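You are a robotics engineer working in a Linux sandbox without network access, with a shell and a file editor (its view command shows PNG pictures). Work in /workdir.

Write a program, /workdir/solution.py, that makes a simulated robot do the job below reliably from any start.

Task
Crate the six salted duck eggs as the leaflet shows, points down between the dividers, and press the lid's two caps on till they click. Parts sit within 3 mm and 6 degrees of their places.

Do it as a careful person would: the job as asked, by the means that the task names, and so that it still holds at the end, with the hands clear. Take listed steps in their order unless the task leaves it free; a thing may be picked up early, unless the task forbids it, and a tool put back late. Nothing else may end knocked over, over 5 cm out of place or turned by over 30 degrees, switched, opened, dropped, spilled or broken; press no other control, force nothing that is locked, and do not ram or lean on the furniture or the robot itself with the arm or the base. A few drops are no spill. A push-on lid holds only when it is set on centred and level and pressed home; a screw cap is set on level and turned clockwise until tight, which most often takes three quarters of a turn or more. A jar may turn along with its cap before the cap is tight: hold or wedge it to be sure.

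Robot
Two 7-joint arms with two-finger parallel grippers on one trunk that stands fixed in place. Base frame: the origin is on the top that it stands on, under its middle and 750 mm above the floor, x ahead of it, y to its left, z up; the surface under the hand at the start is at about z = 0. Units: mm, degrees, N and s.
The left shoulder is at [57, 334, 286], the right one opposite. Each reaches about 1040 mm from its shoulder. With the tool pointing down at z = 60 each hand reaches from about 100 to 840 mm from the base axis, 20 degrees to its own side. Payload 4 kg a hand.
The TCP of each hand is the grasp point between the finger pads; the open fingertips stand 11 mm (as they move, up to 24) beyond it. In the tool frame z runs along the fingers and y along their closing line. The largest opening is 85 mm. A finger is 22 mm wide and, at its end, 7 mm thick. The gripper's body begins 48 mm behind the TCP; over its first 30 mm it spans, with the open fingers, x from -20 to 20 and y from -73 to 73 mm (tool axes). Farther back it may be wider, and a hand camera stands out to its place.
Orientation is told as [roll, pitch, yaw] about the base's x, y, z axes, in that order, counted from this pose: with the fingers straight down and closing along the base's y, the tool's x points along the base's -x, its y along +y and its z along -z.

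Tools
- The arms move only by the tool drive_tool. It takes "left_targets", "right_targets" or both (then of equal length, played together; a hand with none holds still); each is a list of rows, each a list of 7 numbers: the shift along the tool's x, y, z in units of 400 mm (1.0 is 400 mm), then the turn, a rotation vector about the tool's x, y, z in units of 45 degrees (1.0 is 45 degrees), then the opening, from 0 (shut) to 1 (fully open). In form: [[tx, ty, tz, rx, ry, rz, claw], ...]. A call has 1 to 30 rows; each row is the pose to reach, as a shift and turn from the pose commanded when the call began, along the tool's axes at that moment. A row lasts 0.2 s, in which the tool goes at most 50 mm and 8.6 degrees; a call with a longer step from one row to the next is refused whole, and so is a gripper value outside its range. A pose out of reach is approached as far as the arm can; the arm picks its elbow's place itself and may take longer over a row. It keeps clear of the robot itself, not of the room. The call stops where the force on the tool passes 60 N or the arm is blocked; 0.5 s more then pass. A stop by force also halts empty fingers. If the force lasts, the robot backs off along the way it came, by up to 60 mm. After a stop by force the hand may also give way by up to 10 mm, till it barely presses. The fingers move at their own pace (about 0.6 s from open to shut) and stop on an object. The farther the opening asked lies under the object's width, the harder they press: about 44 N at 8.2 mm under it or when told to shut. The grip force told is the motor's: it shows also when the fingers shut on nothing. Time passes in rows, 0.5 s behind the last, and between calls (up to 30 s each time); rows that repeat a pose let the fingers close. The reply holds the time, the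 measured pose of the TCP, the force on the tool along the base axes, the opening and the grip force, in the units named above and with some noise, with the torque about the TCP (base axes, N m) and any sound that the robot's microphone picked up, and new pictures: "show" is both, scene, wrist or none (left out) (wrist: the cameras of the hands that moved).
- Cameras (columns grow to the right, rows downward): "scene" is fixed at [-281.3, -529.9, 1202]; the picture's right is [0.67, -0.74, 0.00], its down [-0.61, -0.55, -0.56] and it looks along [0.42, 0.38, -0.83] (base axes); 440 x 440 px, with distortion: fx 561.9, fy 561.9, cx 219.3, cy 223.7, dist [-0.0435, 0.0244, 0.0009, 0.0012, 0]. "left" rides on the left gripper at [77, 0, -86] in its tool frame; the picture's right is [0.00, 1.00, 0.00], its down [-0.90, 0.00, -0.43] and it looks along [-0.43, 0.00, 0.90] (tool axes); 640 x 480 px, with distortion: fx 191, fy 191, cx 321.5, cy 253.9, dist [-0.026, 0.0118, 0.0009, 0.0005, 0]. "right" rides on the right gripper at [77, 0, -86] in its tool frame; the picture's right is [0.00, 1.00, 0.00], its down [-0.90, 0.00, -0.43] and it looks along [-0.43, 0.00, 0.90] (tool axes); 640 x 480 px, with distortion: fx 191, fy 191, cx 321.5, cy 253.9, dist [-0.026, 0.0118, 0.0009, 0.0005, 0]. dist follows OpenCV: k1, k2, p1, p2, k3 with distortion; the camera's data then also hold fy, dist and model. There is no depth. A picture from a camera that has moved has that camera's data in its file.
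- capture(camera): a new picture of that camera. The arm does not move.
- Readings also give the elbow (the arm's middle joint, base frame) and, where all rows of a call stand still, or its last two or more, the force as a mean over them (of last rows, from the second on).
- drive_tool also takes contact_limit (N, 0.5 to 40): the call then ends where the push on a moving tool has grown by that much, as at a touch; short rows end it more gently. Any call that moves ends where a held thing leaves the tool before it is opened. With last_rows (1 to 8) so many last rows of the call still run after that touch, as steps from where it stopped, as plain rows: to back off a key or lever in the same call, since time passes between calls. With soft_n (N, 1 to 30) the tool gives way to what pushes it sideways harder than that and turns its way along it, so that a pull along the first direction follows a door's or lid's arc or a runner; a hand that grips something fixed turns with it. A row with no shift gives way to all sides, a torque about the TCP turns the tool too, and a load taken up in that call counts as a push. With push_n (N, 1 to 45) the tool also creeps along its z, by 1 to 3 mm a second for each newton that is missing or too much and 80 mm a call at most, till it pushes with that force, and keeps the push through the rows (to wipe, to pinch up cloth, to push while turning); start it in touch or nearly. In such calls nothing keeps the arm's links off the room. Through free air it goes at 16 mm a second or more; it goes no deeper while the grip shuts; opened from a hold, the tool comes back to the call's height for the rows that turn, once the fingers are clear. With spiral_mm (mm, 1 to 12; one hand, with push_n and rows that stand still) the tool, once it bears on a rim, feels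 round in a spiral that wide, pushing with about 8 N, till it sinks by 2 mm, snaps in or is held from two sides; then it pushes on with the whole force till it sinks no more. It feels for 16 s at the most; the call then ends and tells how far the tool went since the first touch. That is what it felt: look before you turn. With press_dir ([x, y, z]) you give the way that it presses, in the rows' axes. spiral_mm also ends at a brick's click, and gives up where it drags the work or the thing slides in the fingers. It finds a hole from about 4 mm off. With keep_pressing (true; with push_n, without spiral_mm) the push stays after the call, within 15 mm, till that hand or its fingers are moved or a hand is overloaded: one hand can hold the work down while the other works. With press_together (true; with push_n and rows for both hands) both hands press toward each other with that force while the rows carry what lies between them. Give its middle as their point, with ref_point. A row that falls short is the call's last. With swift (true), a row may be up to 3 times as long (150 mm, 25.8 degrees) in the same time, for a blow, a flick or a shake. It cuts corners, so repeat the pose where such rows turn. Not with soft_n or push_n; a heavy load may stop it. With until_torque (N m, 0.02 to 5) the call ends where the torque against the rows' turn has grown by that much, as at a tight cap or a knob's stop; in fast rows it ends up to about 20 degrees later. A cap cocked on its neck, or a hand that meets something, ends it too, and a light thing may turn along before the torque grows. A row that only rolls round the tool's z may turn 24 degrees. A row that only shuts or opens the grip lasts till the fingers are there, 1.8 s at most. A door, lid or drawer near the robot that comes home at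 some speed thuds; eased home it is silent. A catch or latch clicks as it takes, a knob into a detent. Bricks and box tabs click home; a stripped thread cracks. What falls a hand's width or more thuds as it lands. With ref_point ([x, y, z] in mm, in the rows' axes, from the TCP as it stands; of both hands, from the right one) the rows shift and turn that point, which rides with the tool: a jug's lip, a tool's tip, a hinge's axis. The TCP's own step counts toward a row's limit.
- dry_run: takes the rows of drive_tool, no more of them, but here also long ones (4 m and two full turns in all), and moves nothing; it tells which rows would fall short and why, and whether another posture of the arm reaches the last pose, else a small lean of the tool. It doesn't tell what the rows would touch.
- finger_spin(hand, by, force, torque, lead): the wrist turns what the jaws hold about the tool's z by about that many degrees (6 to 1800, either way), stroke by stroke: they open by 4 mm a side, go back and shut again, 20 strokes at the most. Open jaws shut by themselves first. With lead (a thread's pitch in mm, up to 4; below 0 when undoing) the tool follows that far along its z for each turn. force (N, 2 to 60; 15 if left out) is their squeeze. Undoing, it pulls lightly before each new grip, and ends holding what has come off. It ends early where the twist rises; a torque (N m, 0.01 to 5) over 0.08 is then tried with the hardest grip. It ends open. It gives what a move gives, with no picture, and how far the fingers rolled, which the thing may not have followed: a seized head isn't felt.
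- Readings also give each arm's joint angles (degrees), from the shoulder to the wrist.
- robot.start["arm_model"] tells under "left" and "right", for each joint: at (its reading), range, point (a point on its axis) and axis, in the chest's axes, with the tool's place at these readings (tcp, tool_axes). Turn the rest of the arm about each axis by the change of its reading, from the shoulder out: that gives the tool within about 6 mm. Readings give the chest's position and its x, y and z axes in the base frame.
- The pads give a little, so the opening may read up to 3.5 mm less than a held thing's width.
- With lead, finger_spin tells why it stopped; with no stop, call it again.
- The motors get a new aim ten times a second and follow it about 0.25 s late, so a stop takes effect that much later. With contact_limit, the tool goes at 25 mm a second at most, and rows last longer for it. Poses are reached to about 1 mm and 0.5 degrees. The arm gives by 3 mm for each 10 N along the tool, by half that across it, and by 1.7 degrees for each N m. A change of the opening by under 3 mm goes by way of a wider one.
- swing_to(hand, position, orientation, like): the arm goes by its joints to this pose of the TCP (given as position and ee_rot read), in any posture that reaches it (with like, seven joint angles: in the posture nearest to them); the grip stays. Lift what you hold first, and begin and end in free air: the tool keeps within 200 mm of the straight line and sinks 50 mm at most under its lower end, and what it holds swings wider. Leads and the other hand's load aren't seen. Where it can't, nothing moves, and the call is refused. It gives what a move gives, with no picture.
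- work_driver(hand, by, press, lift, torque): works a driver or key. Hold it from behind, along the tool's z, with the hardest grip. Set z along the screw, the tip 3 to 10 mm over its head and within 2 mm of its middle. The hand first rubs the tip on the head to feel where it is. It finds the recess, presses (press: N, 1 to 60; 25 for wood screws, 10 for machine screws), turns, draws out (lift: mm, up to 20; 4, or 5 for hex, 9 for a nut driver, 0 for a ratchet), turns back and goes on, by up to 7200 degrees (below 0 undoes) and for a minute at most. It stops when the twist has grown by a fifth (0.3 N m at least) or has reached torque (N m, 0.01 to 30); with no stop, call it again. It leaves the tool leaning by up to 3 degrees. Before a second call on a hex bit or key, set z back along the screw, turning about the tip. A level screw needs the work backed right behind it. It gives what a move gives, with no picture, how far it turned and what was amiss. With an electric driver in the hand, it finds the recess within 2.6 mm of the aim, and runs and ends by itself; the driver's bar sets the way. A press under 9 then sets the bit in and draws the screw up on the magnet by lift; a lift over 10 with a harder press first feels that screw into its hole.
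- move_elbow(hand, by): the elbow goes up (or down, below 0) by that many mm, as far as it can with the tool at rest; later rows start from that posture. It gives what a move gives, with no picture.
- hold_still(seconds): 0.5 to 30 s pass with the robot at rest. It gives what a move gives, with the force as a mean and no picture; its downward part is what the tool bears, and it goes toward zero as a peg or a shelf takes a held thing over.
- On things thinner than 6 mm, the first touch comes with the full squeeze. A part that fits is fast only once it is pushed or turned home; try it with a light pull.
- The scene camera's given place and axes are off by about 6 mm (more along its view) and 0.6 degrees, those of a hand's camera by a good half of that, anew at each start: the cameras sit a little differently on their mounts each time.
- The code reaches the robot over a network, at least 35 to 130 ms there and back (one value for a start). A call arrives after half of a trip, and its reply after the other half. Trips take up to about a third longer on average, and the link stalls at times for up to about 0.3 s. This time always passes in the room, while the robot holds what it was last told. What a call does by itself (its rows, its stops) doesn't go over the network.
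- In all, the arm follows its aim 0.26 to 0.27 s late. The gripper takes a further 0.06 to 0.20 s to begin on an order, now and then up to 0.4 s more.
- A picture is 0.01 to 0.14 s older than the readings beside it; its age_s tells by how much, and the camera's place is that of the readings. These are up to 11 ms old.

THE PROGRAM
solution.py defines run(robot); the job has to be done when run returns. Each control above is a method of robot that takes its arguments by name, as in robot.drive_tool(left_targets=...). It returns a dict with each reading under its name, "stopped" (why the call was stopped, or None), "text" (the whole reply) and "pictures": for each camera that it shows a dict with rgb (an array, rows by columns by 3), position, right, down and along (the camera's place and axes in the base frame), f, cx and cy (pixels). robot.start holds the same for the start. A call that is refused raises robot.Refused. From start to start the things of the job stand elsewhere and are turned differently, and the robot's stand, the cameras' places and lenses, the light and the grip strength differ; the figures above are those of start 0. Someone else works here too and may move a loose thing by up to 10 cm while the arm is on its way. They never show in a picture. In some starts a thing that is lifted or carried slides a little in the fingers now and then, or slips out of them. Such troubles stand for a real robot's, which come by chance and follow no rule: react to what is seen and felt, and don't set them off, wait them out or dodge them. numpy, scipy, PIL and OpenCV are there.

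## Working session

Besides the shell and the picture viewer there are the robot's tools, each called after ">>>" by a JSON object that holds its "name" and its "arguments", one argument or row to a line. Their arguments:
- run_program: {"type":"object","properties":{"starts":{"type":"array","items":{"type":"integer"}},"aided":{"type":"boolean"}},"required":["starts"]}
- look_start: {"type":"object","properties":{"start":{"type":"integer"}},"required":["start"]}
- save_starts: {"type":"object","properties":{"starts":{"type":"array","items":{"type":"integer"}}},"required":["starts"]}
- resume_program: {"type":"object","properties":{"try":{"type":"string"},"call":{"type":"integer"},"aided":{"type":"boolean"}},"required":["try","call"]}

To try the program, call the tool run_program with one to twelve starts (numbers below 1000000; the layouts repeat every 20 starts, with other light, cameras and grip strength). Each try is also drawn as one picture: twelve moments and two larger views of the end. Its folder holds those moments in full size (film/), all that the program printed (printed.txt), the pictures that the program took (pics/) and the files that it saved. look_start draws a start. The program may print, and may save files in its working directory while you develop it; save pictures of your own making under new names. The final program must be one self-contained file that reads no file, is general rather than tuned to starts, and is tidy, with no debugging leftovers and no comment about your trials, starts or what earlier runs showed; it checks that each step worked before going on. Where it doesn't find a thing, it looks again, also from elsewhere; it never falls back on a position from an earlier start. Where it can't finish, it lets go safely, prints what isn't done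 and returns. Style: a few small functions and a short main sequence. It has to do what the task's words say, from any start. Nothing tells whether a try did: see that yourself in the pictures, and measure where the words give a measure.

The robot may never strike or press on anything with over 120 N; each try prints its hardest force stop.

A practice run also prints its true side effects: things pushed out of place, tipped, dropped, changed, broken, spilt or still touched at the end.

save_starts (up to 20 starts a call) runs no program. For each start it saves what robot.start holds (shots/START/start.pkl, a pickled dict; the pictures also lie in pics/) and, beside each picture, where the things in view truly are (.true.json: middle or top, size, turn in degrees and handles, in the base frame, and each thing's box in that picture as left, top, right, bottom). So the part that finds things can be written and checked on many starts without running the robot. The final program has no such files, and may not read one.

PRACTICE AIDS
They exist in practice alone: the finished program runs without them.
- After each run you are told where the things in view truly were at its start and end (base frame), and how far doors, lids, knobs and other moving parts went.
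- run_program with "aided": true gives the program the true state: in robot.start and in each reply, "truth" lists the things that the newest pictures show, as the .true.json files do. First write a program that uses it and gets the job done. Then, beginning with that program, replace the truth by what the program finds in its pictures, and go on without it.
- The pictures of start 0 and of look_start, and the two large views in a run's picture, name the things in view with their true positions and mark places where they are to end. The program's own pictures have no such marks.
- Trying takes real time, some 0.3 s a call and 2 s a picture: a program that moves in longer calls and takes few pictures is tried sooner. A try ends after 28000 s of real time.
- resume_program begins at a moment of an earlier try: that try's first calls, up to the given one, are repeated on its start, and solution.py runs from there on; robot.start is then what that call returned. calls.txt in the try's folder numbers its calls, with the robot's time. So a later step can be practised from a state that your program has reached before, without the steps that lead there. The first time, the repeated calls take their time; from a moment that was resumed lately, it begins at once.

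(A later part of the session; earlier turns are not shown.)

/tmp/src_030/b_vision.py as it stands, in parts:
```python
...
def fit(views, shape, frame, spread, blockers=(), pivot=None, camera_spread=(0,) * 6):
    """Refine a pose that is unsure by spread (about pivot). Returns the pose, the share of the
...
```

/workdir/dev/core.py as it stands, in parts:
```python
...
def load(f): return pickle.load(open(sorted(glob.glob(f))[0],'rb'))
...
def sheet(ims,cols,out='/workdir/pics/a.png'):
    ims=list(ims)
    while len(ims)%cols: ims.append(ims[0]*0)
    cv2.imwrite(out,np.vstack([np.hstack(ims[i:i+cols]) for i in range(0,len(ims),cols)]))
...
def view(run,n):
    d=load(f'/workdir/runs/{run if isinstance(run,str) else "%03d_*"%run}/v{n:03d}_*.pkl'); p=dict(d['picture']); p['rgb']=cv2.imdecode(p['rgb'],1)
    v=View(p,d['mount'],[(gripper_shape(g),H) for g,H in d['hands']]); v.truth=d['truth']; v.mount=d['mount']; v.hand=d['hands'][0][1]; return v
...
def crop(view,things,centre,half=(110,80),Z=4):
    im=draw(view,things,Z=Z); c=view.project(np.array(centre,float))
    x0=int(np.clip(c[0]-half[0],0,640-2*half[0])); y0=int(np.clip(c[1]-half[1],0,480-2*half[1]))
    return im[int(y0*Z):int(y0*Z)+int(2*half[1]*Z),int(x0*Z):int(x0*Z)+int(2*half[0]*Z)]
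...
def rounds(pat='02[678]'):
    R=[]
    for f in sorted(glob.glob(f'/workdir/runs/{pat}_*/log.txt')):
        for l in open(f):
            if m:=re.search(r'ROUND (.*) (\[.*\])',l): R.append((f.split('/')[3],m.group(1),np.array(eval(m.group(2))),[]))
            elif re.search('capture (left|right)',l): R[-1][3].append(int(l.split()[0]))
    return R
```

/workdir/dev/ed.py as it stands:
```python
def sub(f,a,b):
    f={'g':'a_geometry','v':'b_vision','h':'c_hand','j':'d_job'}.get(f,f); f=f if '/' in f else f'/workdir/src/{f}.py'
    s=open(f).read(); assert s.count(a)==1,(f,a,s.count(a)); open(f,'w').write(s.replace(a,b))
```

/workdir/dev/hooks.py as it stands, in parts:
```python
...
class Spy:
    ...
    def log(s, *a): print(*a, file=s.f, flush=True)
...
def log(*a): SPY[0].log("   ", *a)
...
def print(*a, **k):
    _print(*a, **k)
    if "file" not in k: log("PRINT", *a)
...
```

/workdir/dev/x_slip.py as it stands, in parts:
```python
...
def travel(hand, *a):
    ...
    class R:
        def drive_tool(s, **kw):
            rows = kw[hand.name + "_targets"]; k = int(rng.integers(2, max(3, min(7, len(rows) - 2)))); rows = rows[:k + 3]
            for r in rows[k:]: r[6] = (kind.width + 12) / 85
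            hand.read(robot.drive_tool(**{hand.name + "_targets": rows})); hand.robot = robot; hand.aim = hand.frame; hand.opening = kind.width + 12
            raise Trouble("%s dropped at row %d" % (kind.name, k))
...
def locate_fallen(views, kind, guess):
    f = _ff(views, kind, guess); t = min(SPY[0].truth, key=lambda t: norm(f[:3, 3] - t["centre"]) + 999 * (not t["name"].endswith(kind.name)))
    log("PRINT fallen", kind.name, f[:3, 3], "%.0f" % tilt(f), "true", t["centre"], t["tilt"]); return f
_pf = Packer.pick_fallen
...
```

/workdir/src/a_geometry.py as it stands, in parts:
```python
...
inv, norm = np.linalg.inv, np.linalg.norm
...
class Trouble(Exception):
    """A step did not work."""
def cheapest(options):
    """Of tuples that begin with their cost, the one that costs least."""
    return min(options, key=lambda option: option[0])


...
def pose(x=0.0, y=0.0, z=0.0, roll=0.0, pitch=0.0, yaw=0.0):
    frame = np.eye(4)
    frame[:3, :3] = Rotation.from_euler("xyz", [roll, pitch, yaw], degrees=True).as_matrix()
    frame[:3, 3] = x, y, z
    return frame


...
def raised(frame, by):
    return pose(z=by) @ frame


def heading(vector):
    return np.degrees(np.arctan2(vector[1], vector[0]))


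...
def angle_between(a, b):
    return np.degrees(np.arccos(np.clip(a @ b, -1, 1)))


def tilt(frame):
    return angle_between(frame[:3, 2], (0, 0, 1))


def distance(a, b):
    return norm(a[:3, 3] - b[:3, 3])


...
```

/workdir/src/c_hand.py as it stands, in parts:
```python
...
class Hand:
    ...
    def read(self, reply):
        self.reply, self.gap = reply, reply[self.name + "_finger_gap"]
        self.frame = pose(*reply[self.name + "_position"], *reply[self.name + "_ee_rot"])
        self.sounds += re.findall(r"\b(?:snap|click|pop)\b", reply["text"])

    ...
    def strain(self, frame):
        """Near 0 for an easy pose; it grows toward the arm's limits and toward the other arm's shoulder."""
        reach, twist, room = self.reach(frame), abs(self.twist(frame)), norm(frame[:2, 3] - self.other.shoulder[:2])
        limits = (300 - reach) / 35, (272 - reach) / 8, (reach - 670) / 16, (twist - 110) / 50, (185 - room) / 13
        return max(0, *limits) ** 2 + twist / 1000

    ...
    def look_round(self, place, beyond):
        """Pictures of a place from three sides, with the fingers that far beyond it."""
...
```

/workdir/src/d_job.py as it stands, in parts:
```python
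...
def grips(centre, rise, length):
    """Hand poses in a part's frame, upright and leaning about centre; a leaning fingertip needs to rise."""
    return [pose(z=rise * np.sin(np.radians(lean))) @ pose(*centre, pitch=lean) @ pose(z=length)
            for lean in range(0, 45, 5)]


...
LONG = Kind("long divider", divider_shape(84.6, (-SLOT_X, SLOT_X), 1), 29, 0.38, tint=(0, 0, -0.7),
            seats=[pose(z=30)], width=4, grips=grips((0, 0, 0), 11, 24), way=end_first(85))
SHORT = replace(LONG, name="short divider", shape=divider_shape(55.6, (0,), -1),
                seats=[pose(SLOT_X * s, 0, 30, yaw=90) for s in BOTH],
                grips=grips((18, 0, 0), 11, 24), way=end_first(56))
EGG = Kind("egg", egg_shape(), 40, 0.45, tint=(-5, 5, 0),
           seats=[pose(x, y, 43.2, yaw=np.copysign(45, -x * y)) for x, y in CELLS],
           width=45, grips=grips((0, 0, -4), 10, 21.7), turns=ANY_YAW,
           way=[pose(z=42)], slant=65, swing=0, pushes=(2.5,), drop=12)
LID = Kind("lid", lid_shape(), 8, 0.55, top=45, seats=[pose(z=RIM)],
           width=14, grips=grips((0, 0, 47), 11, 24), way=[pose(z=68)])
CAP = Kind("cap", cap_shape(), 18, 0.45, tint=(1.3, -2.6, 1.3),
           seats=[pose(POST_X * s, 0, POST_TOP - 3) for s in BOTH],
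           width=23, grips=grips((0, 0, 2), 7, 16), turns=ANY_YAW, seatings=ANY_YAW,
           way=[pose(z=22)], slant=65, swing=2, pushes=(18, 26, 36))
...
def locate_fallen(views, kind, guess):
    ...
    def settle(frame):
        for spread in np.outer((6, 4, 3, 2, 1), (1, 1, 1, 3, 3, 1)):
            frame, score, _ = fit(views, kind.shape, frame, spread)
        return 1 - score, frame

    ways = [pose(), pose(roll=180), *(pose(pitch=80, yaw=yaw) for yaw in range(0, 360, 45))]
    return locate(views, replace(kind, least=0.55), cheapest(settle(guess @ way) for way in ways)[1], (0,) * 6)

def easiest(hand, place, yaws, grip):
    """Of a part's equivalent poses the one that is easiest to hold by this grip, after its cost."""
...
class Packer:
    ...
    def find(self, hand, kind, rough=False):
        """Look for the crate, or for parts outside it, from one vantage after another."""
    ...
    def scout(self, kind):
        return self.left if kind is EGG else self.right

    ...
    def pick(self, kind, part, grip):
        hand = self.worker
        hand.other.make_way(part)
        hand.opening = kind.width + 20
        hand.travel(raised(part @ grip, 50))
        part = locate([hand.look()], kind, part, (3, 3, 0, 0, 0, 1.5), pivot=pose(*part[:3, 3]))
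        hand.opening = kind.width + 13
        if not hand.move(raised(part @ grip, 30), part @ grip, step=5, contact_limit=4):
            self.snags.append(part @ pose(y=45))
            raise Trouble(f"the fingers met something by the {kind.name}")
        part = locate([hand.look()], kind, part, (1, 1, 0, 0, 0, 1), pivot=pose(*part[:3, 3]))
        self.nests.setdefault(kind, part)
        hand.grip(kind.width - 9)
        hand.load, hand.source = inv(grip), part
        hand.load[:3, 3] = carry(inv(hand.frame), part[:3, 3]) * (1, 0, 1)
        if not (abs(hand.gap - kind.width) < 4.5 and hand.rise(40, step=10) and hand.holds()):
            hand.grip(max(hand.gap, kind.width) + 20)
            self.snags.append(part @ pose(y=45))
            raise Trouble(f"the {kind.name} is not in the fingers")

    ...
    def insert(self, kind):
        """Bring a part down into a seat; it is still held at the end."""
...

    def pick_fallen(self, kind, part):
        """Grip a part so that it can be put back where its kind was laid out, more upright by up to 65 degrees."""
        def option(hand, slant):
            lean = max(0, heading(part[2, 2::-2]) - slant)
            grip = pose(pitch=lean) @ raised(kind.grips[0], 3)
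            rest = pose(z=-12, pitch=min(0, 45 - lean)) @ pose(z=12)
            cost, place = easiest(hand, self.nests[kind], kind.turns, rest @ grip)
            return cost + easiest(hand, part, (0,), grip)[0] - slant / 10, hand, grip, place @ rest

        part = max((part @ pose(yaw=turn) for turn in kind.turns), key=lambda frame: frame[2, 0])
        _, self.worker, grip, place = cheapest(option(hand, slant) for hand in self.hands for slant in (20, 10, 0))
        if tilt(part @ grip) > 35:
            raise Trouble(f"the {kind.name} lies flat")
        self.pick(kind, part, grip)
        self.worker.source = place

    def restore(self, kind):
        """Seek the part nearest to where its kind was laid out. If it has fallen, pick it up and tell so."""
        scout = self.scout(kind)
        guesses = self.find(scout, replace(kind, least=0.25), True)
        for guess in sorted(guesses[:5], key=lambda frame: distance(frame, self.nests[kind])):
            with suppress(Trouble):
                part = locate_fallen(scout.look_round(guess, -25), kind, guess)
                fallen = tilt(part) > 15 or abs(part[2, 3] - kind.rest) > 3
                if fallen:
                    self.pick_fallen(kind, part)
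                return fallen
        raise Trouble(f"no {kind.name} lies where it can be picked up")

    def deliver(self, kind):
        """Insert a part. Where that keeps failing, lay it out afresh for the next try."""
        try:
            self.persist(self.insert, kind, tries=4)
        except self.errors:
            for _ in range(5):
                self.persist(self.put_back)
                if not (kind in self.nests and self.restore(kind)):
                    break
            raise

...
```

```bash
cd /workdir && X='fit 3' W=200 dev/L 031_start42 349 365; X='fit 3' W=200 dev/L 031_start43 387 392; ls runs/031_start42 | head -5; ls runs/031_start42/pics | sed -n '100,140p' | tr '\n' ' '
```

```text
    PRINT fallen egg [485.1 312.4  30.2] 74 true [485.0, 312.0, 30.0] 76
350 drive l 630.7  [485.6, 304.4, 160.8] [3.3, -19.8, 85.9] F [-0.3, -0.4, 0.5] g 64.8 0.2
351 drive l 633.9 cl6 [485.8, 305.6, 98.2] [3.4, -19.9, 86.0] F [0.2, 0.6, 0.4] g 64.8 0.1
    fit 1 [45 45 62] [484.9 313.5  30.2  11.  -73.9  76.5] d [ 0.3  0.2 -1.1 -0.1 -0.  -0. ] score 0.84
353 drive l 636.9 cl4 [486.1, 305.9, 53.3] [2.8, -20.0, 86.2] F [-0.8, 0.2, 2.8] g 57.9 0.0 row 10 (left hand): TOUCH
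    PRINT pf the fingers met something by the egg
354 drive l 639.9  [309.1, 130.9, 149.1] [0.0, -0.4, 55.7] F [0.6, 0.9, -0.2] g 84.4 0.1
356 drive l 643.6  [343.8, 138.7, 150.1] [0.2, 0.1, 145.8] F [-0.2, 0.0, -0.8] g 84.4 0.0
358 drive l 647.3  [336.3, 174.1, 148.6] [0.0, -0.3, -124.2] F [0.0, 0.3, 0.1] g 84.4 0.1
    PRINT fallen egg [324.4 148.6  22.1] 94 true [324.0, 148.0, 22.0] 91
360 drive l 654.0  [379.7, 449.1, 200.8] [0.2, -0.1, -180.0] F [0.7, 0.5, 0.6] g 84.4 0.0
361 drive r 660.8  [316.1, 143.7, 159.4] [7.1, -20.0, 15.0] F [-0.5, 0.2, 0.1] g 65.8 0.1
362 drive r 664.2 cl6 [318.1, 144.6, 91.3] [7.2, -20.1, 14.9] F [0.3, 1.0, 0.1] g 65.8 0.1
    fit 1 [45 45 62] [ 325.2  149.    22.1  118.1  -82.  -101.3] d [-0.1  0.2 -0.9 -0.2 -0.   0. ] score 0.72
364 drive r 666.4 cl4 [318.5, 144.5, 64.3] [7.2, -20.0, 14.9] F [-0.9, 0.5, -0.4] g 58.1 0.0 row 7 (right hand): TOUCH
      TRUE egg crate (344.0, 4.0, 50.0) 0 61.0 
      TRUE salted duck egg (342.0, -61.0, 43.0) 0 0 
      TRUE salted duck egg (370.0, -10.0, 44.0) 2 0 
      TRUE salted duck egg (398.0, 41.0, 44.0) 3 0 
      TRUE salted duck egg (291.0, -32.0, 43.0) 2 0 
    PRINT pf the fingers met something by the egg
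    PRINT Trying again: no egg lies where it can be picked up
365 drive r 673.7  [376.4, -293.0, 200.6] [0.4, -1.5, -165.1] F [0.0, -0.2, 0.3] g 58.1 0.1
    PRINT fallen egg [295.  202.3  22.1] 80 true [295.0, 202.0, 22.0] 76
388 drive l 682.9  [292.8, 196.3, 159.5] [1.0, -20.0, 78.5] F [-0.7, 0.3, -0.5] g 65.2 0.0
389 drive l 686.3 cl6 [293.0, 194.9, 92.3] [1.1, -20.0, 78.5] F [-0.5, -0.5, 0.2] g 65.2 0.0
    fit 1 [45 45 62] [294.8 203.2  22.1   5.9 -80.   73.8] d [ 0.1  0.4 -0.8  0.8  0.   0.1] score 0.67
391 drive l 688.8 cl4 [293.8, 196.8, 63.2] [0.9, -20.0, 79.1] F [-0.9, 0.4, 0.1] g 58.3 0.3 row 9 (left hand): TOUCH
      TRUE egg crate (352.0, 113.0, 50.0) 0 -124.0 
      TRUE salted duck egg (344.0, 48.0, 43.0) 1 0 
      TRUE salted duck egg (376.0, 95.0, 43.0) 6 0 
    PRINT pf the fingers met something by the egg
    PRINT Trying again: no egg lies where it can be picked up
392 drive l 693.4  [300.8, 290.2, 230.4] [0.0, -11.9, 179.9] F [0.1, 0.3, -0.1] g 58.3 0.0
calls.txt
film
film.png
log.txt
pics
206_left.png 207_right.json 207_right.png 211_left.json 211_left.png 215_right.json 215_right.png 217_right.json 217_right.png 225_left.json 225_left.png 226_right.json 226_right.png 235_left.json 235_left.png 236_right.json 236_right.png 240_left.json 240_left.png 245_right.json 245_right.png 247_right.json 247_right.png 254_left.json 254_left.png 256_left.json 256_left.png 260_left.json 260_left.png 262_left.json 262_left.png 264_left.json 264_left.png 267_left.json 267_left.png 269_left.json 269_left.png 271_left.json 271_left.png 274_left.json 274_left.png 
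```

```bash
cd /workdir && cat > dev/pv.py <<'EOF'
import sys,pickle,cv2,numpy as np,glob
ims=[]
for a in sys.argv[1:]:
    r,n=a.split(':'); f=glob.glob(f'/workdir/runs/{r}/v{int(n):03d}_*.pkl')[0]
    im=cv2.imdecode(pickle.load(open(f,'rb'))['picture']['rgb'],1)[:,:,::-1]
    ims.append(cv2.resize(im[60:420,110:530],None,fx=1.3,fy=1.3,interpolation=cv2.INTER_CUBIC))
cv2.imwrite('/tmp/pv.png',np.hstack(ims))
EOF
python3 dev/pv.py 031_start42:352 031_start42:363 031_start43:390
```

```text
(no output)
```

View /tmp/pv.png

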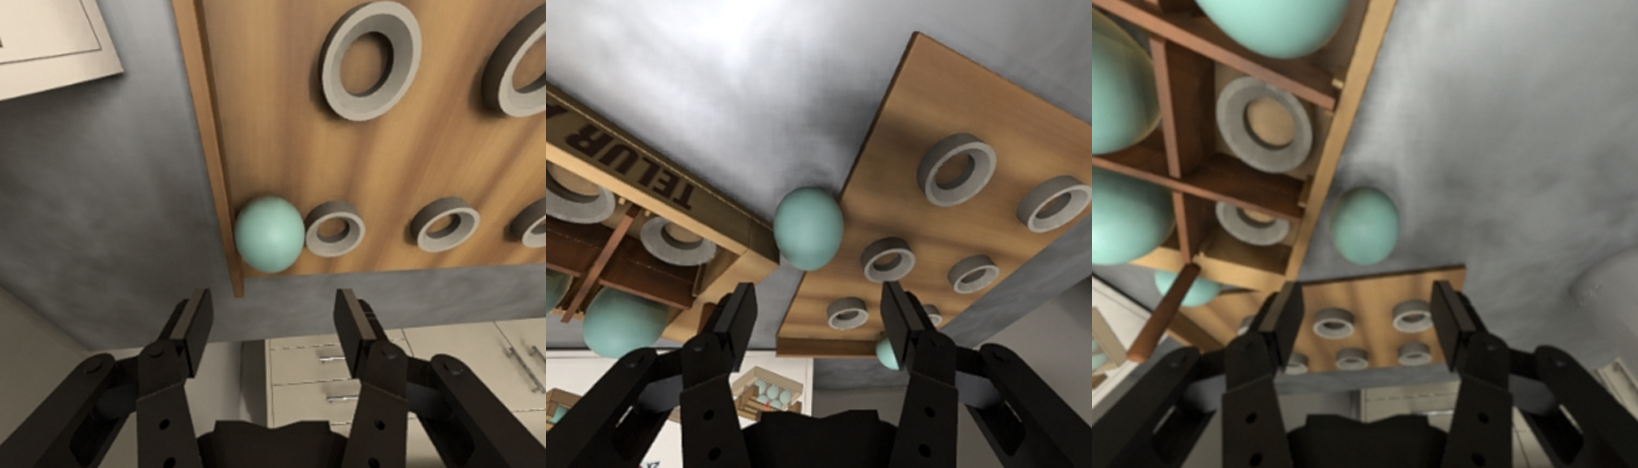

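```bash
cd /workdir && dev/S 31 | sed -n '/031_start49/,$p' | grep -v -E "not where it was exp|no egg is to be seen|stopped on its way" | cut -c1-220 | head -24; grep -n -E "^(76[0-9]|77[0-9]|83[0-9]|84[0-9]|85[0-9]) dri" runs/031_start46/log.txt | cut -c1-230 | sed 's/F \[[^]]*\]//' | tail -22
```

```text
031_start49 | j1 77 j4 138 j7 170 sw1 | j1 95 j4 139 j7 168 sw1 | tilts 3.4/4 8.0/8 0.7/1 1.5/0 4.4/4 0.4/1 | low l0:0.8 l0:0.7 r30:-0.1 l0:10.0 l0:9.9 l4:-0.2 l0:10.4 r0:11.0 r2:-0.2
   138 drive l 283.1  [308.9, 137.3, 174.5] [0.0, -0.1, 125.8]  g 57.3 0.1 j [51, 11, 16, 121, -4, 47, 22] heard: thud
   @138 Trying again: egg dropped at row 5
   @211 Trying again: egg dropped at row 4
   @293 fallen egg [131.5 319.1  21.2] 76 true [132.0, 320.0, 22.0] 76
   295 drive r 567.5  [169.5, 223.2, 170.1] [5.7, -14.8, -122.1]  g 65.5 0.1 j [74, 54, -11, 47, 8, 94, -24] right : row 17 (row 17: the arm would meet the other arm; short by 31.0 mm and 3.0 degrees)
   @295 Trying again: no egg lies where it can be picked up
   @333 fallen egg [131.4 319.2  21.4] 76 true [132.0, 320.0, 22.0] 76
   335 drive r 653.6  [163.5, 252.4, 165.0] [-3.2, -15.7, -114.0]  g 65.5 0.1 j [72, 59, -13, 39, 4, 96, -15] right : row 18 (row 18: the arm would meet the robot's body; short by 41.0 mm and 5.0 degrees)
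   @335 Trying again: no egg lies where it can be picked up
   337 drive r 655.7  [162.7, 251.6, 176.5] [-3.1, -15.7, -114.0]  g 65.5 0.0 j [72, 58, -13, 38, 4, 98, -15] right : row 1 (row 1: the arm would meet the other arm; short by 24.0 mm and 0.0 degrees)
   338 drive r 656.5  [162.8, 251.7, 176.5] [-3.2, -15.7, -114.0]  g 65.5 0.0 j [72, 58, -13, 38, 4, 98, -15] right : row 1 (row 1: the arm would meet the other arm; short by 22.0 mm and 0.0 degrees)
   339 drive r 657.4  [162.8, 251.6, 176.5] [-3.1, -15.8, -114.0]  g 65.5 0.0 j [72, 58, -13, 38, 4, 98, -15] right : row 1 (row 1: the arm would meet the other arm; short by 24.0 mm and 0.0 degrees)
   340 drive r 658.2  [162.8, 251.7, 176.5] [-3.1, -15.7, -114.0]  g 65.5 0.0 j [72, 58, -13, 38, 4, 98, -15] right : row 1 (row 1: the arm would meet the other arm; short by 23.0 mm and 0.0 degrees)
   341 drive r 659.0  [162.8, 251.6, 176.5] [-3.2, -15.7, -114.0]  g 65.5 0.0 j [72, 58, -13, 38, 4, 98, -15] right : row 1 (row 1: the arm would meet the other arm; short by 25.0 mm and 0.0 degrees)
   342 drive r 659.8  [162.9, 251.6, 176.5] [-3.1, -15.7, -114.0]  g 65.5 0.1 j [72, 58, -13, 38, 4, 98, -15] right : row 1 (row 1: the arm would meet the other arm; short by 24.0 mm and 0.0 degrees)
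   343 drive r 660.7  [162.8, 251.6, 176.5] [-3.1, -15.7, -114.0]  g 65.5 0.1 j [72, 58, -13, 38, 4, 98, -15] right : row 1 (row 1: the arm would meet the other arm; short by 23.0 mm and 0.0 degrees)
   344 drive r 661.5  [162.8, 251.6, 176.5] [-3.1, -15.7, -114.0]  g 65.5 0.0 j [72, 58, -13, 38, 4, 98, -15] right : row 1 (row 1: the arm would meet the other arm; short by 23.0 mm and 0.0 degrees)
   345 drive r 662.3  [162.8, 251.6, 176.5] [-3.1, -15.7, -114.0]  g 65.5 0.1 j [72, 58, -13, 38, 4, 98, -15] right : row 1 (row 1: the arm would meet the other arm; short by 24.0 mm and 0.0 degrees)
   346 drive r 663.2  [162.8, 251.7, 176.5] [-3.2, -15.7, -114.0]  g 65.5 0.1 j [72, 58, -13, 38, 4, 98, -15] right : row 1 (row 1: the arm would meet the other arm; short by 24.0 mm and 0.0 degrees)
   347 drive r 664.0  [162.9, 251.6, 176.5] [-3.1, -15.7, -114.0]  g 65.5 0.0 j [72, 58, -13, 38, 4, 98, -15] right : row 1 (row 1: the arm would meet the other arm; short by 24.0 mm and 0.0 degrees)
   348 drive r 664.9  [162.8, 251.6, 176.5] [-3.1, -15.7, -114.0]  g 65.5 0.0 j [72, 58, -13, 38, 4, 98, -15] right : row 1 (row 1: the arm would meet the other arm; short by 23.0 mm and 0.0 degrees)
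   349 drive r 665.7  [162.8, 251.6, 176.5] [-3.2, -15.7, -114.0]  g 65.5 0.1 j [72, 58, -13, 38, 4, 98, -15] right : row 1 (row 1: the arm would meet the other arm; short by 23.0 mm and 0.0 degrees)
   350 drive r 666.5  [162.9, 251.6, 176.5] [-3.1, -15.7, -114.0]  g 65.5 0.1 j [72, 58, -13, 38, 4, 98, -15] right : row 1 (row 1: the arm would meet the other arm; short by 24.0 mm and 0.0 degrees)
2460:775 drive r 1565.8  [248.5, -183.5, 231.9] [0.0, -9.4, 179.9]  g 35.6 0.1 j [15, 2, -16, 120, -4, 65, -29]
2463:777 drive r 1568.3  [300.7, -400.2, 228.8] [0.0, -7.8, 179.9]  g 35.6 0.2 j [-8, 3, 5, 119, 1, 64, 13]
2466:779 drive r 1572.2  [258.6, -470.0, 159.4] [0.4, 10.2, -90.0]  g 42.9 0.1 j [-38, 9, 7, 129, -11, 48, 144]
2562:830 drive r 1685.4  [282.3, -470.7, 150.4] [0.0, 0.0, 147.5]  g 85.4 0.1 j [-53, 9, -23, 131, 6, 39, -7]
2564:832 drive r 1688.8  [275.3, -438.1, 149.9] [0.2, -0.3, -122.5]  g 85.4 0.1 j [-64, 9, -42, 134, 10, 39, 72]
2618:834 drive r 1693.7  [256.7, -462.3, 161.0] [-3.3, -10.0, -122.7]  g 43.2 0.1 j [-57, 10, -40, 130, 20, 48, 59]
2619:835 drive r 1697.5 {'contact_limit': 6} [257.8, -460.9, 86.2] [-3.3, -10.0, -122.7]  g 43.2 0.1 j [-47, 23, -32, 137, 38, 35, 39]
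2622:837 drive r 1700.3 {'contact_limit': 4} [255.7, -461.4, 38.0] [-3.3, -10.0, -122.7]  g 36.3 0.1 j [-37, 31, -20, 140, 53, 24, 24]
2626:839 drive r 1706.9  [236.9, -491.9, 149.8] [-0.1, -0.1, 53.6]  g 84.9 0.1 j [-55, 6, -13, 135, 2, 38, -86]
2628:841 drive r 1710.3  [271.4, -486.3, 149.5] [0.1, -0.2, 143.6]  g 84.9 0.1 j [-62, 10, -28, 131, 8, 40, -9]
2630:843 drive r 1713.7  [267.4, -451.8, 150.1] [0.1, 0.0, -126.2]  g 84.9 0.1 j [-74, 10, -49, 134, 12, 39, 70]
2684:845 drive r 1721.9  [252.6, -476.4, 159.7] [2.4, -19.8, 88.3]  g 43.6 0.0 j [-68, 18, -21, 122, -6, 56, -39]
2685:846 drive r 1725.7 {'contact_limit': 6} [252.5, -475.8, 82.4] [2.4, -19.9, 88.3]  g 43.6 0.1 j [-66, 29, -20, 127, -3, 40, -41]
2688:848 drive r 1728.9 {'contact_limit': 4} [252.2, -475.0, 29.9] [2.4, -19.9, 88.3]  g 36.1 0.0 j [-64, 37, -17, 129, -1, 30, -41]
2691:850 drive r 1730.9  [252.1, -474.8, 29.6] [2.4, -19.9, 88.3]  g 22.2 19.6 j [-64, 37, -17, 129, -1, 30, -41]
2694:851 drive r 1732.5  [251.8, -473.8, 70.7] [2.4, -19.8, 88.3]  g 22.2 20.0 j [-65, 30, -19, 128, -3, 38, -40]
2697:852 drive r 1739.3  [219.2, -407.6, 190.4] [0.3, 45.2, -105.0]  g 22.2 19.6 j [-69, 20, 2, 129, -25, 72, 163]
2700:853 drive r 1745.9 {'contact_limit': 3} [218.5, -407.4, 101.6] [0.3, 45.2, -104.6]  g 22.2 19.7 j [-86, 37, -20, 132, -18, 49, 158]
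2703:854 drive r 1748.2 {'contact_limit': 3} [220.6, -407.0, 80.9] [0.3, 45.1, -104.5]  g 14.2 0.1 j [-87, 42, -23, 132, -16, 44, 155] stopped in row 9 (right hand): the held thing left the tool; the commanded pos
2705:855 drive r 1749.5  [220.6, -406.9, 80.8] [0.3, 45.1, -104.5]  g 24.0 0.0 j [-87, 42, -23, 132, -16, 44, 155]
2706:856 drive r 1753.7  [301.1, -290.3, 230.7] [0.0, -12.1, -179.8]  g 24.0 0.0 j [-114, -49, -70, 115, -35, 93, 56]
2712:859 drive r 1765.0  [266.5, -454.1, 151.5] [0.0, 0.1, 67.4]  g 85.1 0.1 j [-18, 5, 14, 135, -1, 39, -79]
```

```bash
cd /workdir && cat dev/core.py dev/t10.py; ls runs/031_start46/v7[4-6]*
```

```text
import glob,pickle,json,time
for f in sorted(glob.glob('/workdir/src/*.py')): exec(compile(open(f).read(),f,'exec'))
def load(f): return pickle.load(open(sorted(glob.glob(f))[0],'rb'))
def pkview(f,mount=np.eye(4)):
    p=load(f); H=np.eye(4);H[:3,:3]=p['R']@np.diag([-1,1,-1]);H[:3,3]=p['tcp']
    return View(p,mount,[(gripper_shape(p['gap']),H)])
def draw(view,things,Z=1.4,mask=False):
    im=cv2.resize(np.ascontiguousarray(view.picture['rgb'][:,:,::-1]),None,fx=Z,fy=Z,interpolation=cv2.INTER_CUBIC)
    for s,T in things:
        o=s.outline(carry(inv(T),view.camera[:3,3])); P=carry(T,o[:,:3]); ok=view.shows(P,things)
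        for q in view.project(P[ok]): cv2.circle(im,tuple(np.round((q+.5)*Z-.5).astype(int).tolist()),1,(0,255,0),-1)
    if mask:
        g=np.mgrid[-2:2:.02,-1.5:1.5:.02].reshape(2,-1).T; P=carry(view.camera,np.c_[g,np.ones(len(g))]*400)
        for q in view.project(P[~view.shows(P)]): cv2.circle(im,tuple(np.round((q+.5)*Z-.5).astype(int).tolist()),0,(255,0,255),-1)
    return im
def sheet(ims,cols,out='/workdir/pics/a.png'):
    ims=list(ims)
    while len(ims)%cols: ims.append(ims[0]*0)
    cv2.imwrite(out,np.vstack([np.hstack(ims[i:i+cols]) for i in range(0,len(ims),cols)]))
np.set_printoptions(precision=2,suppress=True,linewidth=170)
def view(run,n):
    d=load(f'/workdir/runs/{run if isinstance(run,str) else "%03d_*"%run}/v{n:03d}_*.pkl'); p=dict(d['picture']); p['rgb']=cv2.imdecode(p['rgb'],1)
    v=View(p,d['mount'],[(gripper_shape(g),H) for g,H in d['hands']]); v.truth=d['truth']; v.mount=d['mount']; v.hand=d['hands'][0][1]; return v
K=dict(crate=CRATE,lid=LID,egg=EGG,cap=CAP,long=LONG,short=SHORT,shut=SHUT_CRATE)
CRATE_S, LID_S, EGG_S, CAP_S = crate_shape(), lid_shape(), egg_shape(), cap_shape()
LONG_S, SHORT_S = divider_shape(84.6, (-29, 29), 1), divider_shape(55.6, (0,), -1)
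def crop(view,things,centre,half=(110,80),Z=4):
    im=draw(view,things,Z=Z); c=view.project(np.array(centre,float))
    x0=int(np.clip(c[0]-half[0],0,640-2*half[0])); y0=int(np.clip(c[1]-half[1],0,480-2*half[1]))
    return im[int(y0*Z):int(y0*Z)+int(2*half[1]*Z),int(x0*Z):int(x0*Z)+int(2*half[0]*Z)]
def rectify(v,T,xr,zr,y,S=8,grid=None):
    X,Zz=np.meshgrid(np.arange(xr[0],xr[1],1/S),np.arange(zr[1],zr[0],-1/S))
    im=sample(np.float32(v.picture['rgb']),v.project(carry(T,np.dstack([X,0*X+y,Zz]))))
    im=np.ascontiguousarray(np.uint8(np.clip(im*1.6,0,255))[:,:,::-1])
    for x,z in grid or []: cv2.drawMarker(im,(int((x-xr[0])*S),int((zr[1]-z)*S)),(0,255,0),0,30,1)
    return im
def tposes(truth,name):
    out=[]
    for t in truth:
        if t["name"]==name:
            x,y,z=t["centre"]
            if name in ("egg crate","slatted lid"): z=t["foot_top_z"][0]
            out.append(pose(x,y,z,yaw=t["yaw"]+(90 if name=="short divider" else 0)))
    return out
import re,sys
def rounds(pat='02[678]'):
    R=[]
    for f in sorted(glob.glob(f'/workdir/runs/{pat}_*/log.txt')):
        for l in open(f):
            if m:=re.search(r'ROUND (.*) (\[.*\])',l): R.append((f.split('/')[3],m.group(1),np.array(eval(m.group(2))),[]))
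            elif re.search('capture (left|right)',l): R[-1][3].append(int(l.split()[0]))
    return R
exec(open('/workdir/dev/core.py').read())
from multiprocessing import Pool
np.set_printoptions(precision=0)
def job(a):
    run,name,c,ns=a; vs=[view(run,n) for n in ns]; rng=np.random.default_rng(ns[0])
    kind=[k for k in (EGG,CAP,LONG,SHORT,LID) if name.endswith(k.name)][0]
    t=min(vs[0].truth,key=lambda t:norm(c-t['centre']))
    g=pose(*(c+rng.normal(size=3)*4)); t0=time.time()
    if kind in (EGG,CAP): starts=[g@pose(pitch=p,yaw=y) for p,y in [(0,0),(180,0)]+[(80,y) for y in range(0,360,45)]]
    elif kind is LID: starts=[g@pose(z=-35,yaw=t['yaw']+3)]
    else: starts=[g@pose(roll=r,yaw=y) for r in (-90,90) for y in range(0,180,20)]
    F=[]
    for s in starts:
        for _ in range(2): s,sc,_=fit(vs,kind.shape,s,(4,4,4,*[(15,15,0),(6,6,3)][kind not in (EGG,CAP)]) if kind not in(LONG,SHORT) else (4,4,4,12,6,5))
        F.append((sc,s))
    F.sort(key=lambda f:-f[0]); b=F[0][1]
    o=[f for f in F if angle_between(f[1][:3,2],b[:3,2])>40]
    return f"{run} {kind.name} {c} tilt {t['tilt']} | err {(b@pose(z=35*(kind is LID)))[:3,3]-c} tilt {tilt(b):.0f} score {F[0][0]:.2f} n {sum(angle_between(f[1][:3,2],b[:3,2])<8 for f in F)} other {o and '%.2f %.0f'%(o[0][0],tilt(o[0][1]))} {time.time()-t0:.0f}s"
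with Pool(2) as p:
    for s in p.map(job,rounds()): print(s)
runs/031_start46/v740_right.pkl
runs/031_start46/v743_right.pkl
runs/031_start46/v745_right.pkl
runs/031_start46/v747_right.pkl
runs/031_start46/v749_right.pkl
runs/031_start46/v751_right.pkl
runs/031_start46/v753_right.pkl
runs/031_start46/v756_right.pkl
runs/031_start46/v758_right.pkl
runs/031_start46/v760_right.pkl
runs/031_start46/v762_right.pkl
runs/031_start46/v764_right.pkl
runs/031_start46/v767_right.pkl
runs/031_start46/v769_right.pkl
```

```bash
cd /workdir && cat > dev/t13.py <<'EOF'
exec(open('/workdir/dev/core.py').read())
from multiprocessing import Pool
np.set_printoptions(precision=0)
def cases():
    R=[r for r in rounds() if r[1].endswith(tuple(sys.argv[1].split(',')))]
    for f in sorted(glob.glob('/workdir/runs/03[0-9]_*/log.txt')):
        caps=[]; seen=set()
        for l in open(f):
            if re.search(r'^\d+ capture',l): caps.append(int(l.split()[0]))
            if (m:=re.search(r'PRINT fallen (\w+) .* true (\[.*\])',l)) and m.group(1) in sys.argv[1] and m.group(2) not in seen:
                seen.add(m.group(2)); R.append((f.split('/')[3],m.group(1),np.array(eval(m.group(2))),caps[-3:]))
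    return R
def job(a):
    run,name,c,ns=a; vs=[view(run,n) for n in ns]; rng=np.random.default_rng(ns[0])
    kind=[k for k in (EGG,CAP,LONG,SHORT,LID) if name.endswith(k.name)][0]
    t=min(vs[0].truth,key=lambda t:norm(c-t['centre']))
    g=pose(*(c+rng.normal(size=3)*5)); t0=time.time()
    def settle(frame):
        T=3 if kind is EGG else 0
        for spread in np.outer((6, 4, 3, 2, 1), (1, 1, 1, T, T, 3)):
            frame, score, _ = fit(vs, kind.shape, frame, spread, pivot=pose(*frame[:3,3]))
        return score, frame
    F=[settle(g@w) for w in [pose(), pose(roll=180), *(pose(pitch=90, yaw=yaw) for yaw in range(0, 360, 45))]]
    F.sort(key=lambda f:-f[0]); b=F[0][1]
    o=[f for f in F if angle_between(f[1][:3,2],b[:3,2])>40]
    return f"{run} {ns[0]} {kind.name} {c} tilt {t['tilt']} | err {b[:3,3]-c} tilt {tilt(b):.0f} head {heading(b[:3,2]):.0f} score {F[0][0]:.2f} n {sum(angle_between(f[1][:3,2],b[:3,2])<8 for f in F)} other {o and '%.2f %.0f %.0f'%(o[0][0],tilt(o[0][1]),heading(o[0][1][:3,2]))} {time.time()-t0:.0f}s", [crop(v,[(kind.shape,b)],c,(22,22),5) for v in vs]
with Pool(2) as p:
    out=p.map(job,cases())
    for s,_ in out: print(s)
    sheet([i for _,ims in out[:10] for i in ims],6,'/tmp/pv.png')
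EOF
python3 dev/t13.py cap
```

```text
026_start0 52 cap [ 189. -261.   19.] tilt 90 | err [ 1. -0.  1.] tilt 90 head 2 score 0.69 n 2 other 0.51 90 -177 6s
027_start12 40 cap [ 370. -327.   18.] tilt 180 | err [ 1. -1.  0.] tilt 180 head -88 score 0.76 n 1 other 0.70 0 0 6s
031_start46 749 cap [ 252. -471.   11.] tilt 87 | err [-0.  1.  0.] tilt 90 head 96 score 0.62 n 1 other 0.59 90 -83 6s
031_start46 829 cap [ 252. -467.   11.] tilt 90 | err [ 0. -2.  0.] tilt 90 head -90 score 0.63 n 2 other 0.62 90 89 6s
031_start46 860 cap [ 221. -392.   19.] tilt 90 | err [-1. -0.  0.] tilt 90 head -95 score 0.59 n 2 other 0.56 90 85 6s
031_start46 1018 cap [ 221. -400.   18.] tilt 0 | err [-0. -0.  0.] tilt 0 head 0 score 0.90 n 1 other 0.63 180 -88 6s
```

View /tmp/pv.png

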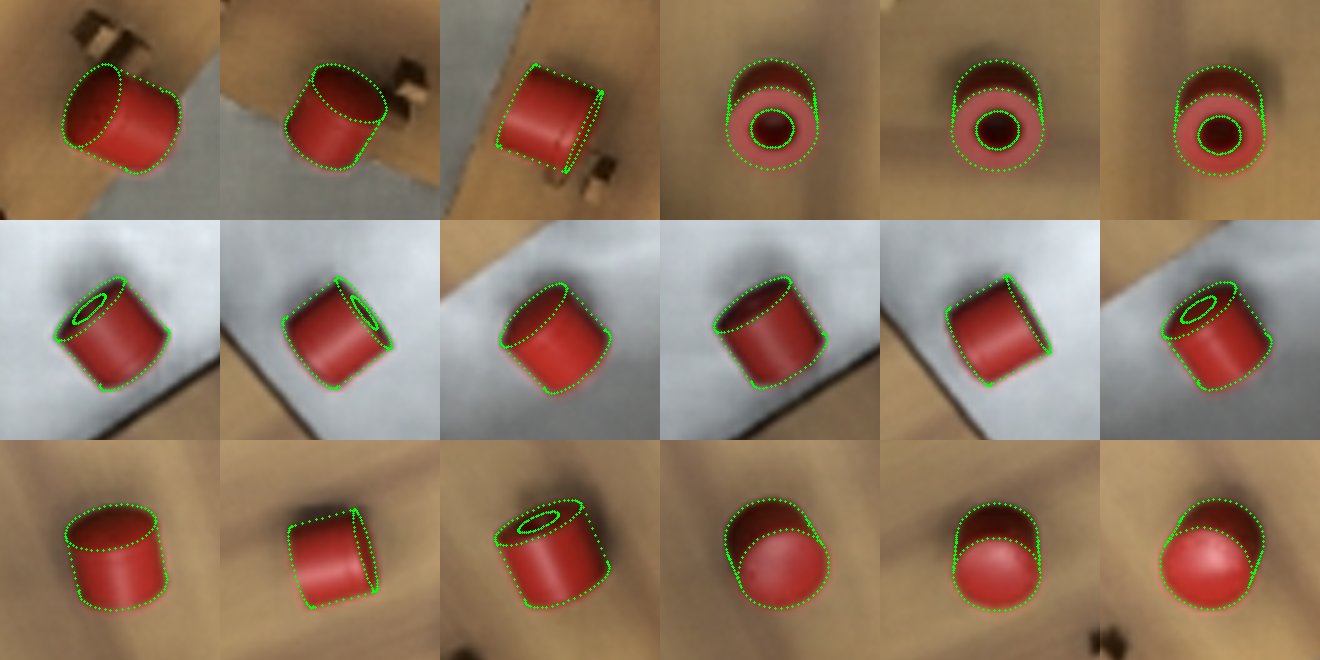

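```bash
cd /workdir && python3 - <<'EOF'
f='src/d_job.py'; s=open(f).read()
a=s.index("    def pick_fallen(self"); b=s.index("    def restore(self")
new='''    def pick_fallen(self, kind, part):
        """Grip a part so that it can be put back where its kind was laid out, more upright by up to 65 degrees.
        An egg that lies along an obstacle is gripped across it instead, and will only be moved."""
        def option(slant):
            lean = max(0, heading(part[2, 2::-2]) - slant)
            grip = pose(pitch=lean) @ raised(kind.grips[0], 3 - abs(twist) / 15) @ pose(yaw=twist)
            return hand.strain(part @ grip) - slant / 10, lean, grip

        hand, twist = self.worker, (0, 90, 45, -45)[len(self.snags) % 4 * (kind is EGG)]
        part = max((part @ pose(yaw=turn) for turn in kind.turns), key=lambda frame: frame[2, 0])
        cost, lean, grip = cheapest(map(option, range(0 if twist else 20, -40, -10)))
        if cost > 8 or tilt(part @ grip) > 35:
            raise Trouble(f"the {kind.name} cannot be gripped as it lies")
        self.pick(replace(kind, width=np.hypot(kind.width, 42 * np.sin(np.radians(twist)))), part, grip)
        rest = pose(pitch=-lean) if twist else pose(z=-12, pitch=min(0, 45 - lean)) @ pose(z=12)
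        hand.source = easiest(hand, self.nests[kind], kind.turns, rest @ grip)[1] @ rest

'''
s=s[:a]+new+s[b:]
open('/tmp/draft.py','w').write(s)
EOF
```

```text
(no output)
```

```bash
cd /workdir && python3 - <<'EOF'
f='src/d_job.py'; s=open(f).read()
a=s.index("    def pick_fallen(self"); b=s.index("    def deliver(self")
new='''    def pick_fallen(self, kind, part, twist):
        """Grip a part so that it can be put back where its kind was laid out, more upright by up to 65 degrees.
        With a twist the grip is across an egg that lies along an obstacle, and only serves to move it."""
        def option(slant, yaw):
            lean = max(0, heading(part[2, 2::-2]) - slant)
            grip = pose(pitch=lean) @ kind.grips[0] @ pose(z=-4 if twist else 3, yaw=yaw)
            return hand.strain(part @ grip) - slant / 10, lean, grip

        hand, part = self.worker, max((part @ pose(yaw=turn) for turn in kind.turns), key=lambda frame: frame[2, 0])
        ways = [(0, twist), (0, twist + 180)] if twist else [(slant, 0) for slant in range(20, -40, -10)]
        cost, lean, grip = cheapest(itertools.starmap(option, ways))
        if cost > 8 or tilt(part @ grip) > 35:
            raise Trouble(f"the {kind.name} cannot be gripped as it lies")
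        self.pick(replace(kind, width=np.hypot(kind.width, 42 * np.sin(np.radians(twist)))), part, grip)
        rest = pose(pitch=-lean) if twist else pose(z=-12, pitch=min(0, 45 - lean)) @ pose(z=12)
        hand.source = easiest(hand, self.nests[kind], kind.turns, rest @ grip)[1] @ rest

    def restore(self, kind):
        """Seek the part nearest to where its kind was laid out. If it has fallen, pick it up and tell so."""
        self.worker = self.scout(kind)
        guesses = self.find(self.worker, replace(kind, least=0.25), True)[:4]
        guesses.sort(key=lambda frame: distance(frame, self.nests[kind]))
        for twist, guess in itertools.product((0, 90, 45, -45) if kind is EGG else (0,), guesses):
            with suppress(Trouble):
                part = locate_fallen(self.worker.look_round(guess, -25), kind, guess)
                fallen = tilt(part) > 15 or abs(part[2, 3] - kind.rest) > 3
                if fallen:
                    self.pick_fallen(kind, part, twist)
                return fallen
        raise Trouble(f"no {kind.name} lies where it can be picked up")

'''
s=s[:a]+new+s[b:]
open(f,'w').write(s)
import sys; sys.path.insert(0,'dev')
from ed import sub
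sub('j','''        for spread in np.outer((6, 4, 3, 2, 1), (1, 1, 1, 3, 3, 1)):
            frame, score, _ = fit(views, kind.shape, frame, spread)
        return 1 - score, frame

    ways = [pose(), pose(roll=180), *(pose(pitch=80, yaw=yaw) for yaw in range(0, 360, 45))]
''','''        for spread in np.outer((6, 4, 3, 2, 1), (1, 1, 1, sway, sway, 3)):
            frame, score, _ = fit(views, kind.shape, frame, spread, pivot=pose(*frame[:3, 3]))
        return 1 - score, frame

    sway = 0 if kind is CAP else 3
    ways = [pose(), pose(roll=180), *(pose(pitch=90, yaw=yaw) for yaw in range(0, 360, 45))]
''')
sub('j','''        self.nests.setdefault(kind, part)
''','''        self.nests[kind] = max(part, self.nests.get(kind, part), key=self.scout(kind).reach)
''')
sub('dev/x_slip.py','''def pick_fallen(self, kind, part):
    try: _pf(self, kind, part)
    except Trouble as t: log("PRINT pf", t); raise''','''def pick_fallen(self, kind, part, twist):
    try: _pf(self, kind, part, twist); log("PRINT pf", twist, "ok", "%.0f" % tilt(self.worker.load))
    except Trouble as t: log("PRINT pf", twist, t); raise''')
EOF
python3 dev/t13.py egg,lid | cut -c1-150
```

```text
026_start0 3 egg [214. 330.  30.] tilt 76 | err [-1. -1.  0.] tilt 94 head -153 score 0.58 n 1 other 0.50 93 32 8s
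026_start0 9 egg [341. 335.  31.] tilt 91 | err [-0. -0.  0.] tilt 95 head 86 score 0.85 n 3 other 0.55 33 82 8s
026_start0 15 egg [359. 184.  22.] tilt 76 | err [ 1. -1.  0.] tilt 70 head 154 score 0.66 n 2 other 0.46 176 1 8s
026_start0 21 egg [297. 180.  22.] tilt 76 | err [ 0. -0.  1.] tilt 76 head 48 score 0.55 n 2 other 0.48 162 38 7s
026_start0 46 lid [ 340. -115.   62.] tilt 9 | err [-10.   6.  -7.] tilt 90 head -173 score 0.17 n 1 other 0.14 90 -10 12s
027_start12 3 egg [298. 231.  30.] tilt 76 | err [ 0.  0. -0.] tilt 74 head -123 score 0.84 n 2 other 0.52 164 -152 6s
027_start12 9 egg [389.  80.  22.] tilt 76 | err [-0. -0. -0.] tilt 76 head -99 score 0.70 n 3 other 0.59 120 74 8s
027_start12 34 lid [ 360. -207.   60.] tilt 8 | err [  9. -16.  16.] tilt 180 head -109 score 0.18 n 1 other 0.11 0 0 13s
028_start5 3 egg [231. 408.  33.] tilt 48 | err [-2. -6.  5.] tilt 159 head -136 score 0.51 n 1 other 0.50 98 -124 7s
028_start5 9 egg [499. 348.  39.] tilt 64 | err [-0.  0.  0.] tilt 64 head -92 score 0.70 n 3 other 0.54 120 74 8s
028_start5 16 egg [283. 147.  38.] tilt 56 | err [0. 0. 0.] tilt 57 head -73 score 0.76 n 1 other 0.62 103 -89 7s
028_start5 22 egg [274. 283.  23.] tilt 91 | err [-0.  0. -1.] tilt 92 head -123 score 0.77 n 3 other 0.60 41 -114 7s
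028_start5 28 egg [381. 322.  31.] tilt 91 | err [ 0.  1. -0.] tilt 92 head -85 score 0.83 n 3 other 0.55 149 -79 7s
028_start5 35 egg [192. 241.  22.] tilt 91 | err [-0.  2.  2.] tilt 114 head 131 score 0.55 n 3 other 0.50 66 -46 7s
030_start41 252 egg [331. 152.  23.] tilt 60 | err [0. 0. 1.] tilt 59 head -91 score 0.56 n 4 other 0.46 25 -44 7s
030_start41 270 egg [448. 334.  40.] tilt 0 | err [-1.  0. -0.] tilt 5 head -105 score 0.80 n 1 other 0.78 177 108 7s
030_start41 276 egg [443. 234.  40.] tilt 0 | err [-0.  0.  1.] tilt 5 head -116 score 0.77 n 2 other 0.73 178 95 7s
030_start41 282 egg [478.  87.  23.] tilt 91 | err [-0. -1. -1.] tilt 92 head -122 score 0.66 n 1 other 0.52 26 -155 7s
030_start41 302 egg [363. 336.  40.] tilt 11 | err [-0.  0.  1.] tilt 14 head -90 score 0.81 n 4 other 0.77 169 97 7s
030_start41 321 egg [361. 338.  41.] tilt 5 | err [-0.  1. -0.] tilt 8 head -137 score 0.82 n 1 other 0.76 175 52 7s
030_start41 327 egg [442. 234.  40.] tilt 0 | err [0. 0. 1.] tilt 5 head -116 score 0.80 n 3 other 0.75 177 88 7s
030_start46 330 egg [328. 315.  30.] tilt 76 | err [-0.  1.  1.] tilt 73 head -120 score 0.83 n 2 other 0.59 111 59 7s
030_start46 350 egg [300. 254.  40.] tilt 10 | err [-0.  0.  0.] tilt 13 head -95 score 0.80 n 2 other 0.73 166 94 6s
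030_start46 369 egg [297. 257.  41.] tilt 12 | err [-1.  1. -0.] tilt 9 head 178 score 0.81 n 1 other 0.74 175 -17 7s
030_start46 375 egg [387. 248.  41.] tilt 29 | err [-0.  1.  0.] tilt 29 head -56 score 0.78 n 3 other 0.68 151 120 7s
030_start46 397 egg [384. 249.  41.] tilt 18 | err [-0.  1. -0.] tilt 19 head -87 score 0.84 n 3 other 0.72 158 100 8s
030_start49 290 egg [362. 304.  30.] tilt 78 | err [-0.  0. -1.] tilt 79 head 33 score 0.83 n 3 other 0.62 104 -145 8s
030_start49 345 egg [353. 259.  41.] tilt 4 | err [ 0.  0. -1.] tilt 8 head -137 score 0.78 n 2 other 0.74 176 59 8s
030_start49 351 egg [271. 134.  22.] tilt 78 | err [ 0. -0. -1.] tilt 82 head 157 score 0.62 n 1 other 0.46 87 -40 8s
030_start49 376 egg [397. 247.  30.] tilt 91 | err [ 0.  0. -0.] tilt 89 head -109 score 0.82 n 3 other 0.60 95 67 7s
030_start49 388 egg [352. 259.  41.] tilt 6 | err [ 1.  0. -1.] tilt 9 head -132 score 0.78 n 1 other 0.73 172 81 7s
031_start42 240 egg [297. 275.  31.] tilt 91 | err [ 0.  0. -1.] tilt 94 head 77 score 0.81 n 2 other 0.54 33 74 8s
031_start42 268 egg [352. 325.  41.] tilt 8 | err [-0.  0. -1.] tilt 11 head -129 score 0.79 n 2 other 0.75 174 48 8s
031_start42 345 egg [485. 312.  30.] tilt 76 | err [0. 0. 0.] tilt 74 head -92 score 0.82 n 2 other 0.59 110 86 8s
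031_start42 355 egg [324. 148.  22.] tilt 91 | err [0. 1. 0.] tilt 94 head -163 score 0.66 n 4 other 0.45 94 20 8s
031_start43 276 egg [301. 374.  30.] tilt 76 | err [0. 0. 0.] tilt 69 head -118 score 0.73 n 3 other 0.51 114 66 8s
031_start43 383 egg [295. 202.  22.] tilt 76 | err [-0.  0.  0.] tilt 80 head -101 score 0.63 n 2 other 0.52 104 78 8s
031_start46 320 egg [263. 340.  31.] tilt 91 | err [-0. -0. -0.] tilt 91 head -94 score 0.71 n 3 other 0.56 26 -58 8s
031_start46 405 egg [394. 354.  41.] tilt 29 | err [-1.  0. -0.] tilt 26 head 50 score 0.79 n 2 other 0.68 151 -128 8s
031_start46 424 egg [391. 351.  40.] tilt 4 | err [-0.  0.  0.] tilt 3 head -58 score 0.85 n 2 other 0.79 177 154 7s
031_start46 523 egg [283. 292.  30.] tilt 76 | err [-0. -0. -0.] tilt 72 head -162 score 0.80 n 4 other 0.50 116 14 6s
031_start46 545 egg [391. 353.  41.] tilt 11 | err [ 0. -0. -1.] tilt 7 head 62 score 0.84 n 2 other 0.78 174 -128 4s
031_start46 636 lid [ 353. -240.   39.] tilt 2 | err [-5.  8.  8.] tilt 180 head -87 score 0.12 n 1 other 0.12 90 88 13s
031_start46 655 lid [ 368. -305.   43.] tilt 0 | err [ -2. -11.   5.] tilt 90 head 90 score 0.18 n 1 other 0.14 90 156 14s
031_start49 289 egg [132. 320.  22.] tilt 76 | err [-1. -1. -1.] tilt 76 head 73 score 0.59 n 2 other 0.52 110 -103 7s
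```

```bash
cd /workdir && sed -i 's/^SLIPS = .*/SLIPS = {"egg": [2, 5], "cap": [2], "lid": [1]}/; s/min(7, len/min(6, len/' dev/x_slip.py && dev/B dev/x_slip.py && sed -i 's/^    _print(\*a, \*\*k)$/    if "file" in k or "Trying" not in a[0]: _print(*a, **k)/' dev/hooks.py && dev/B dev/x_slip.py
```

```text
(no output)
```

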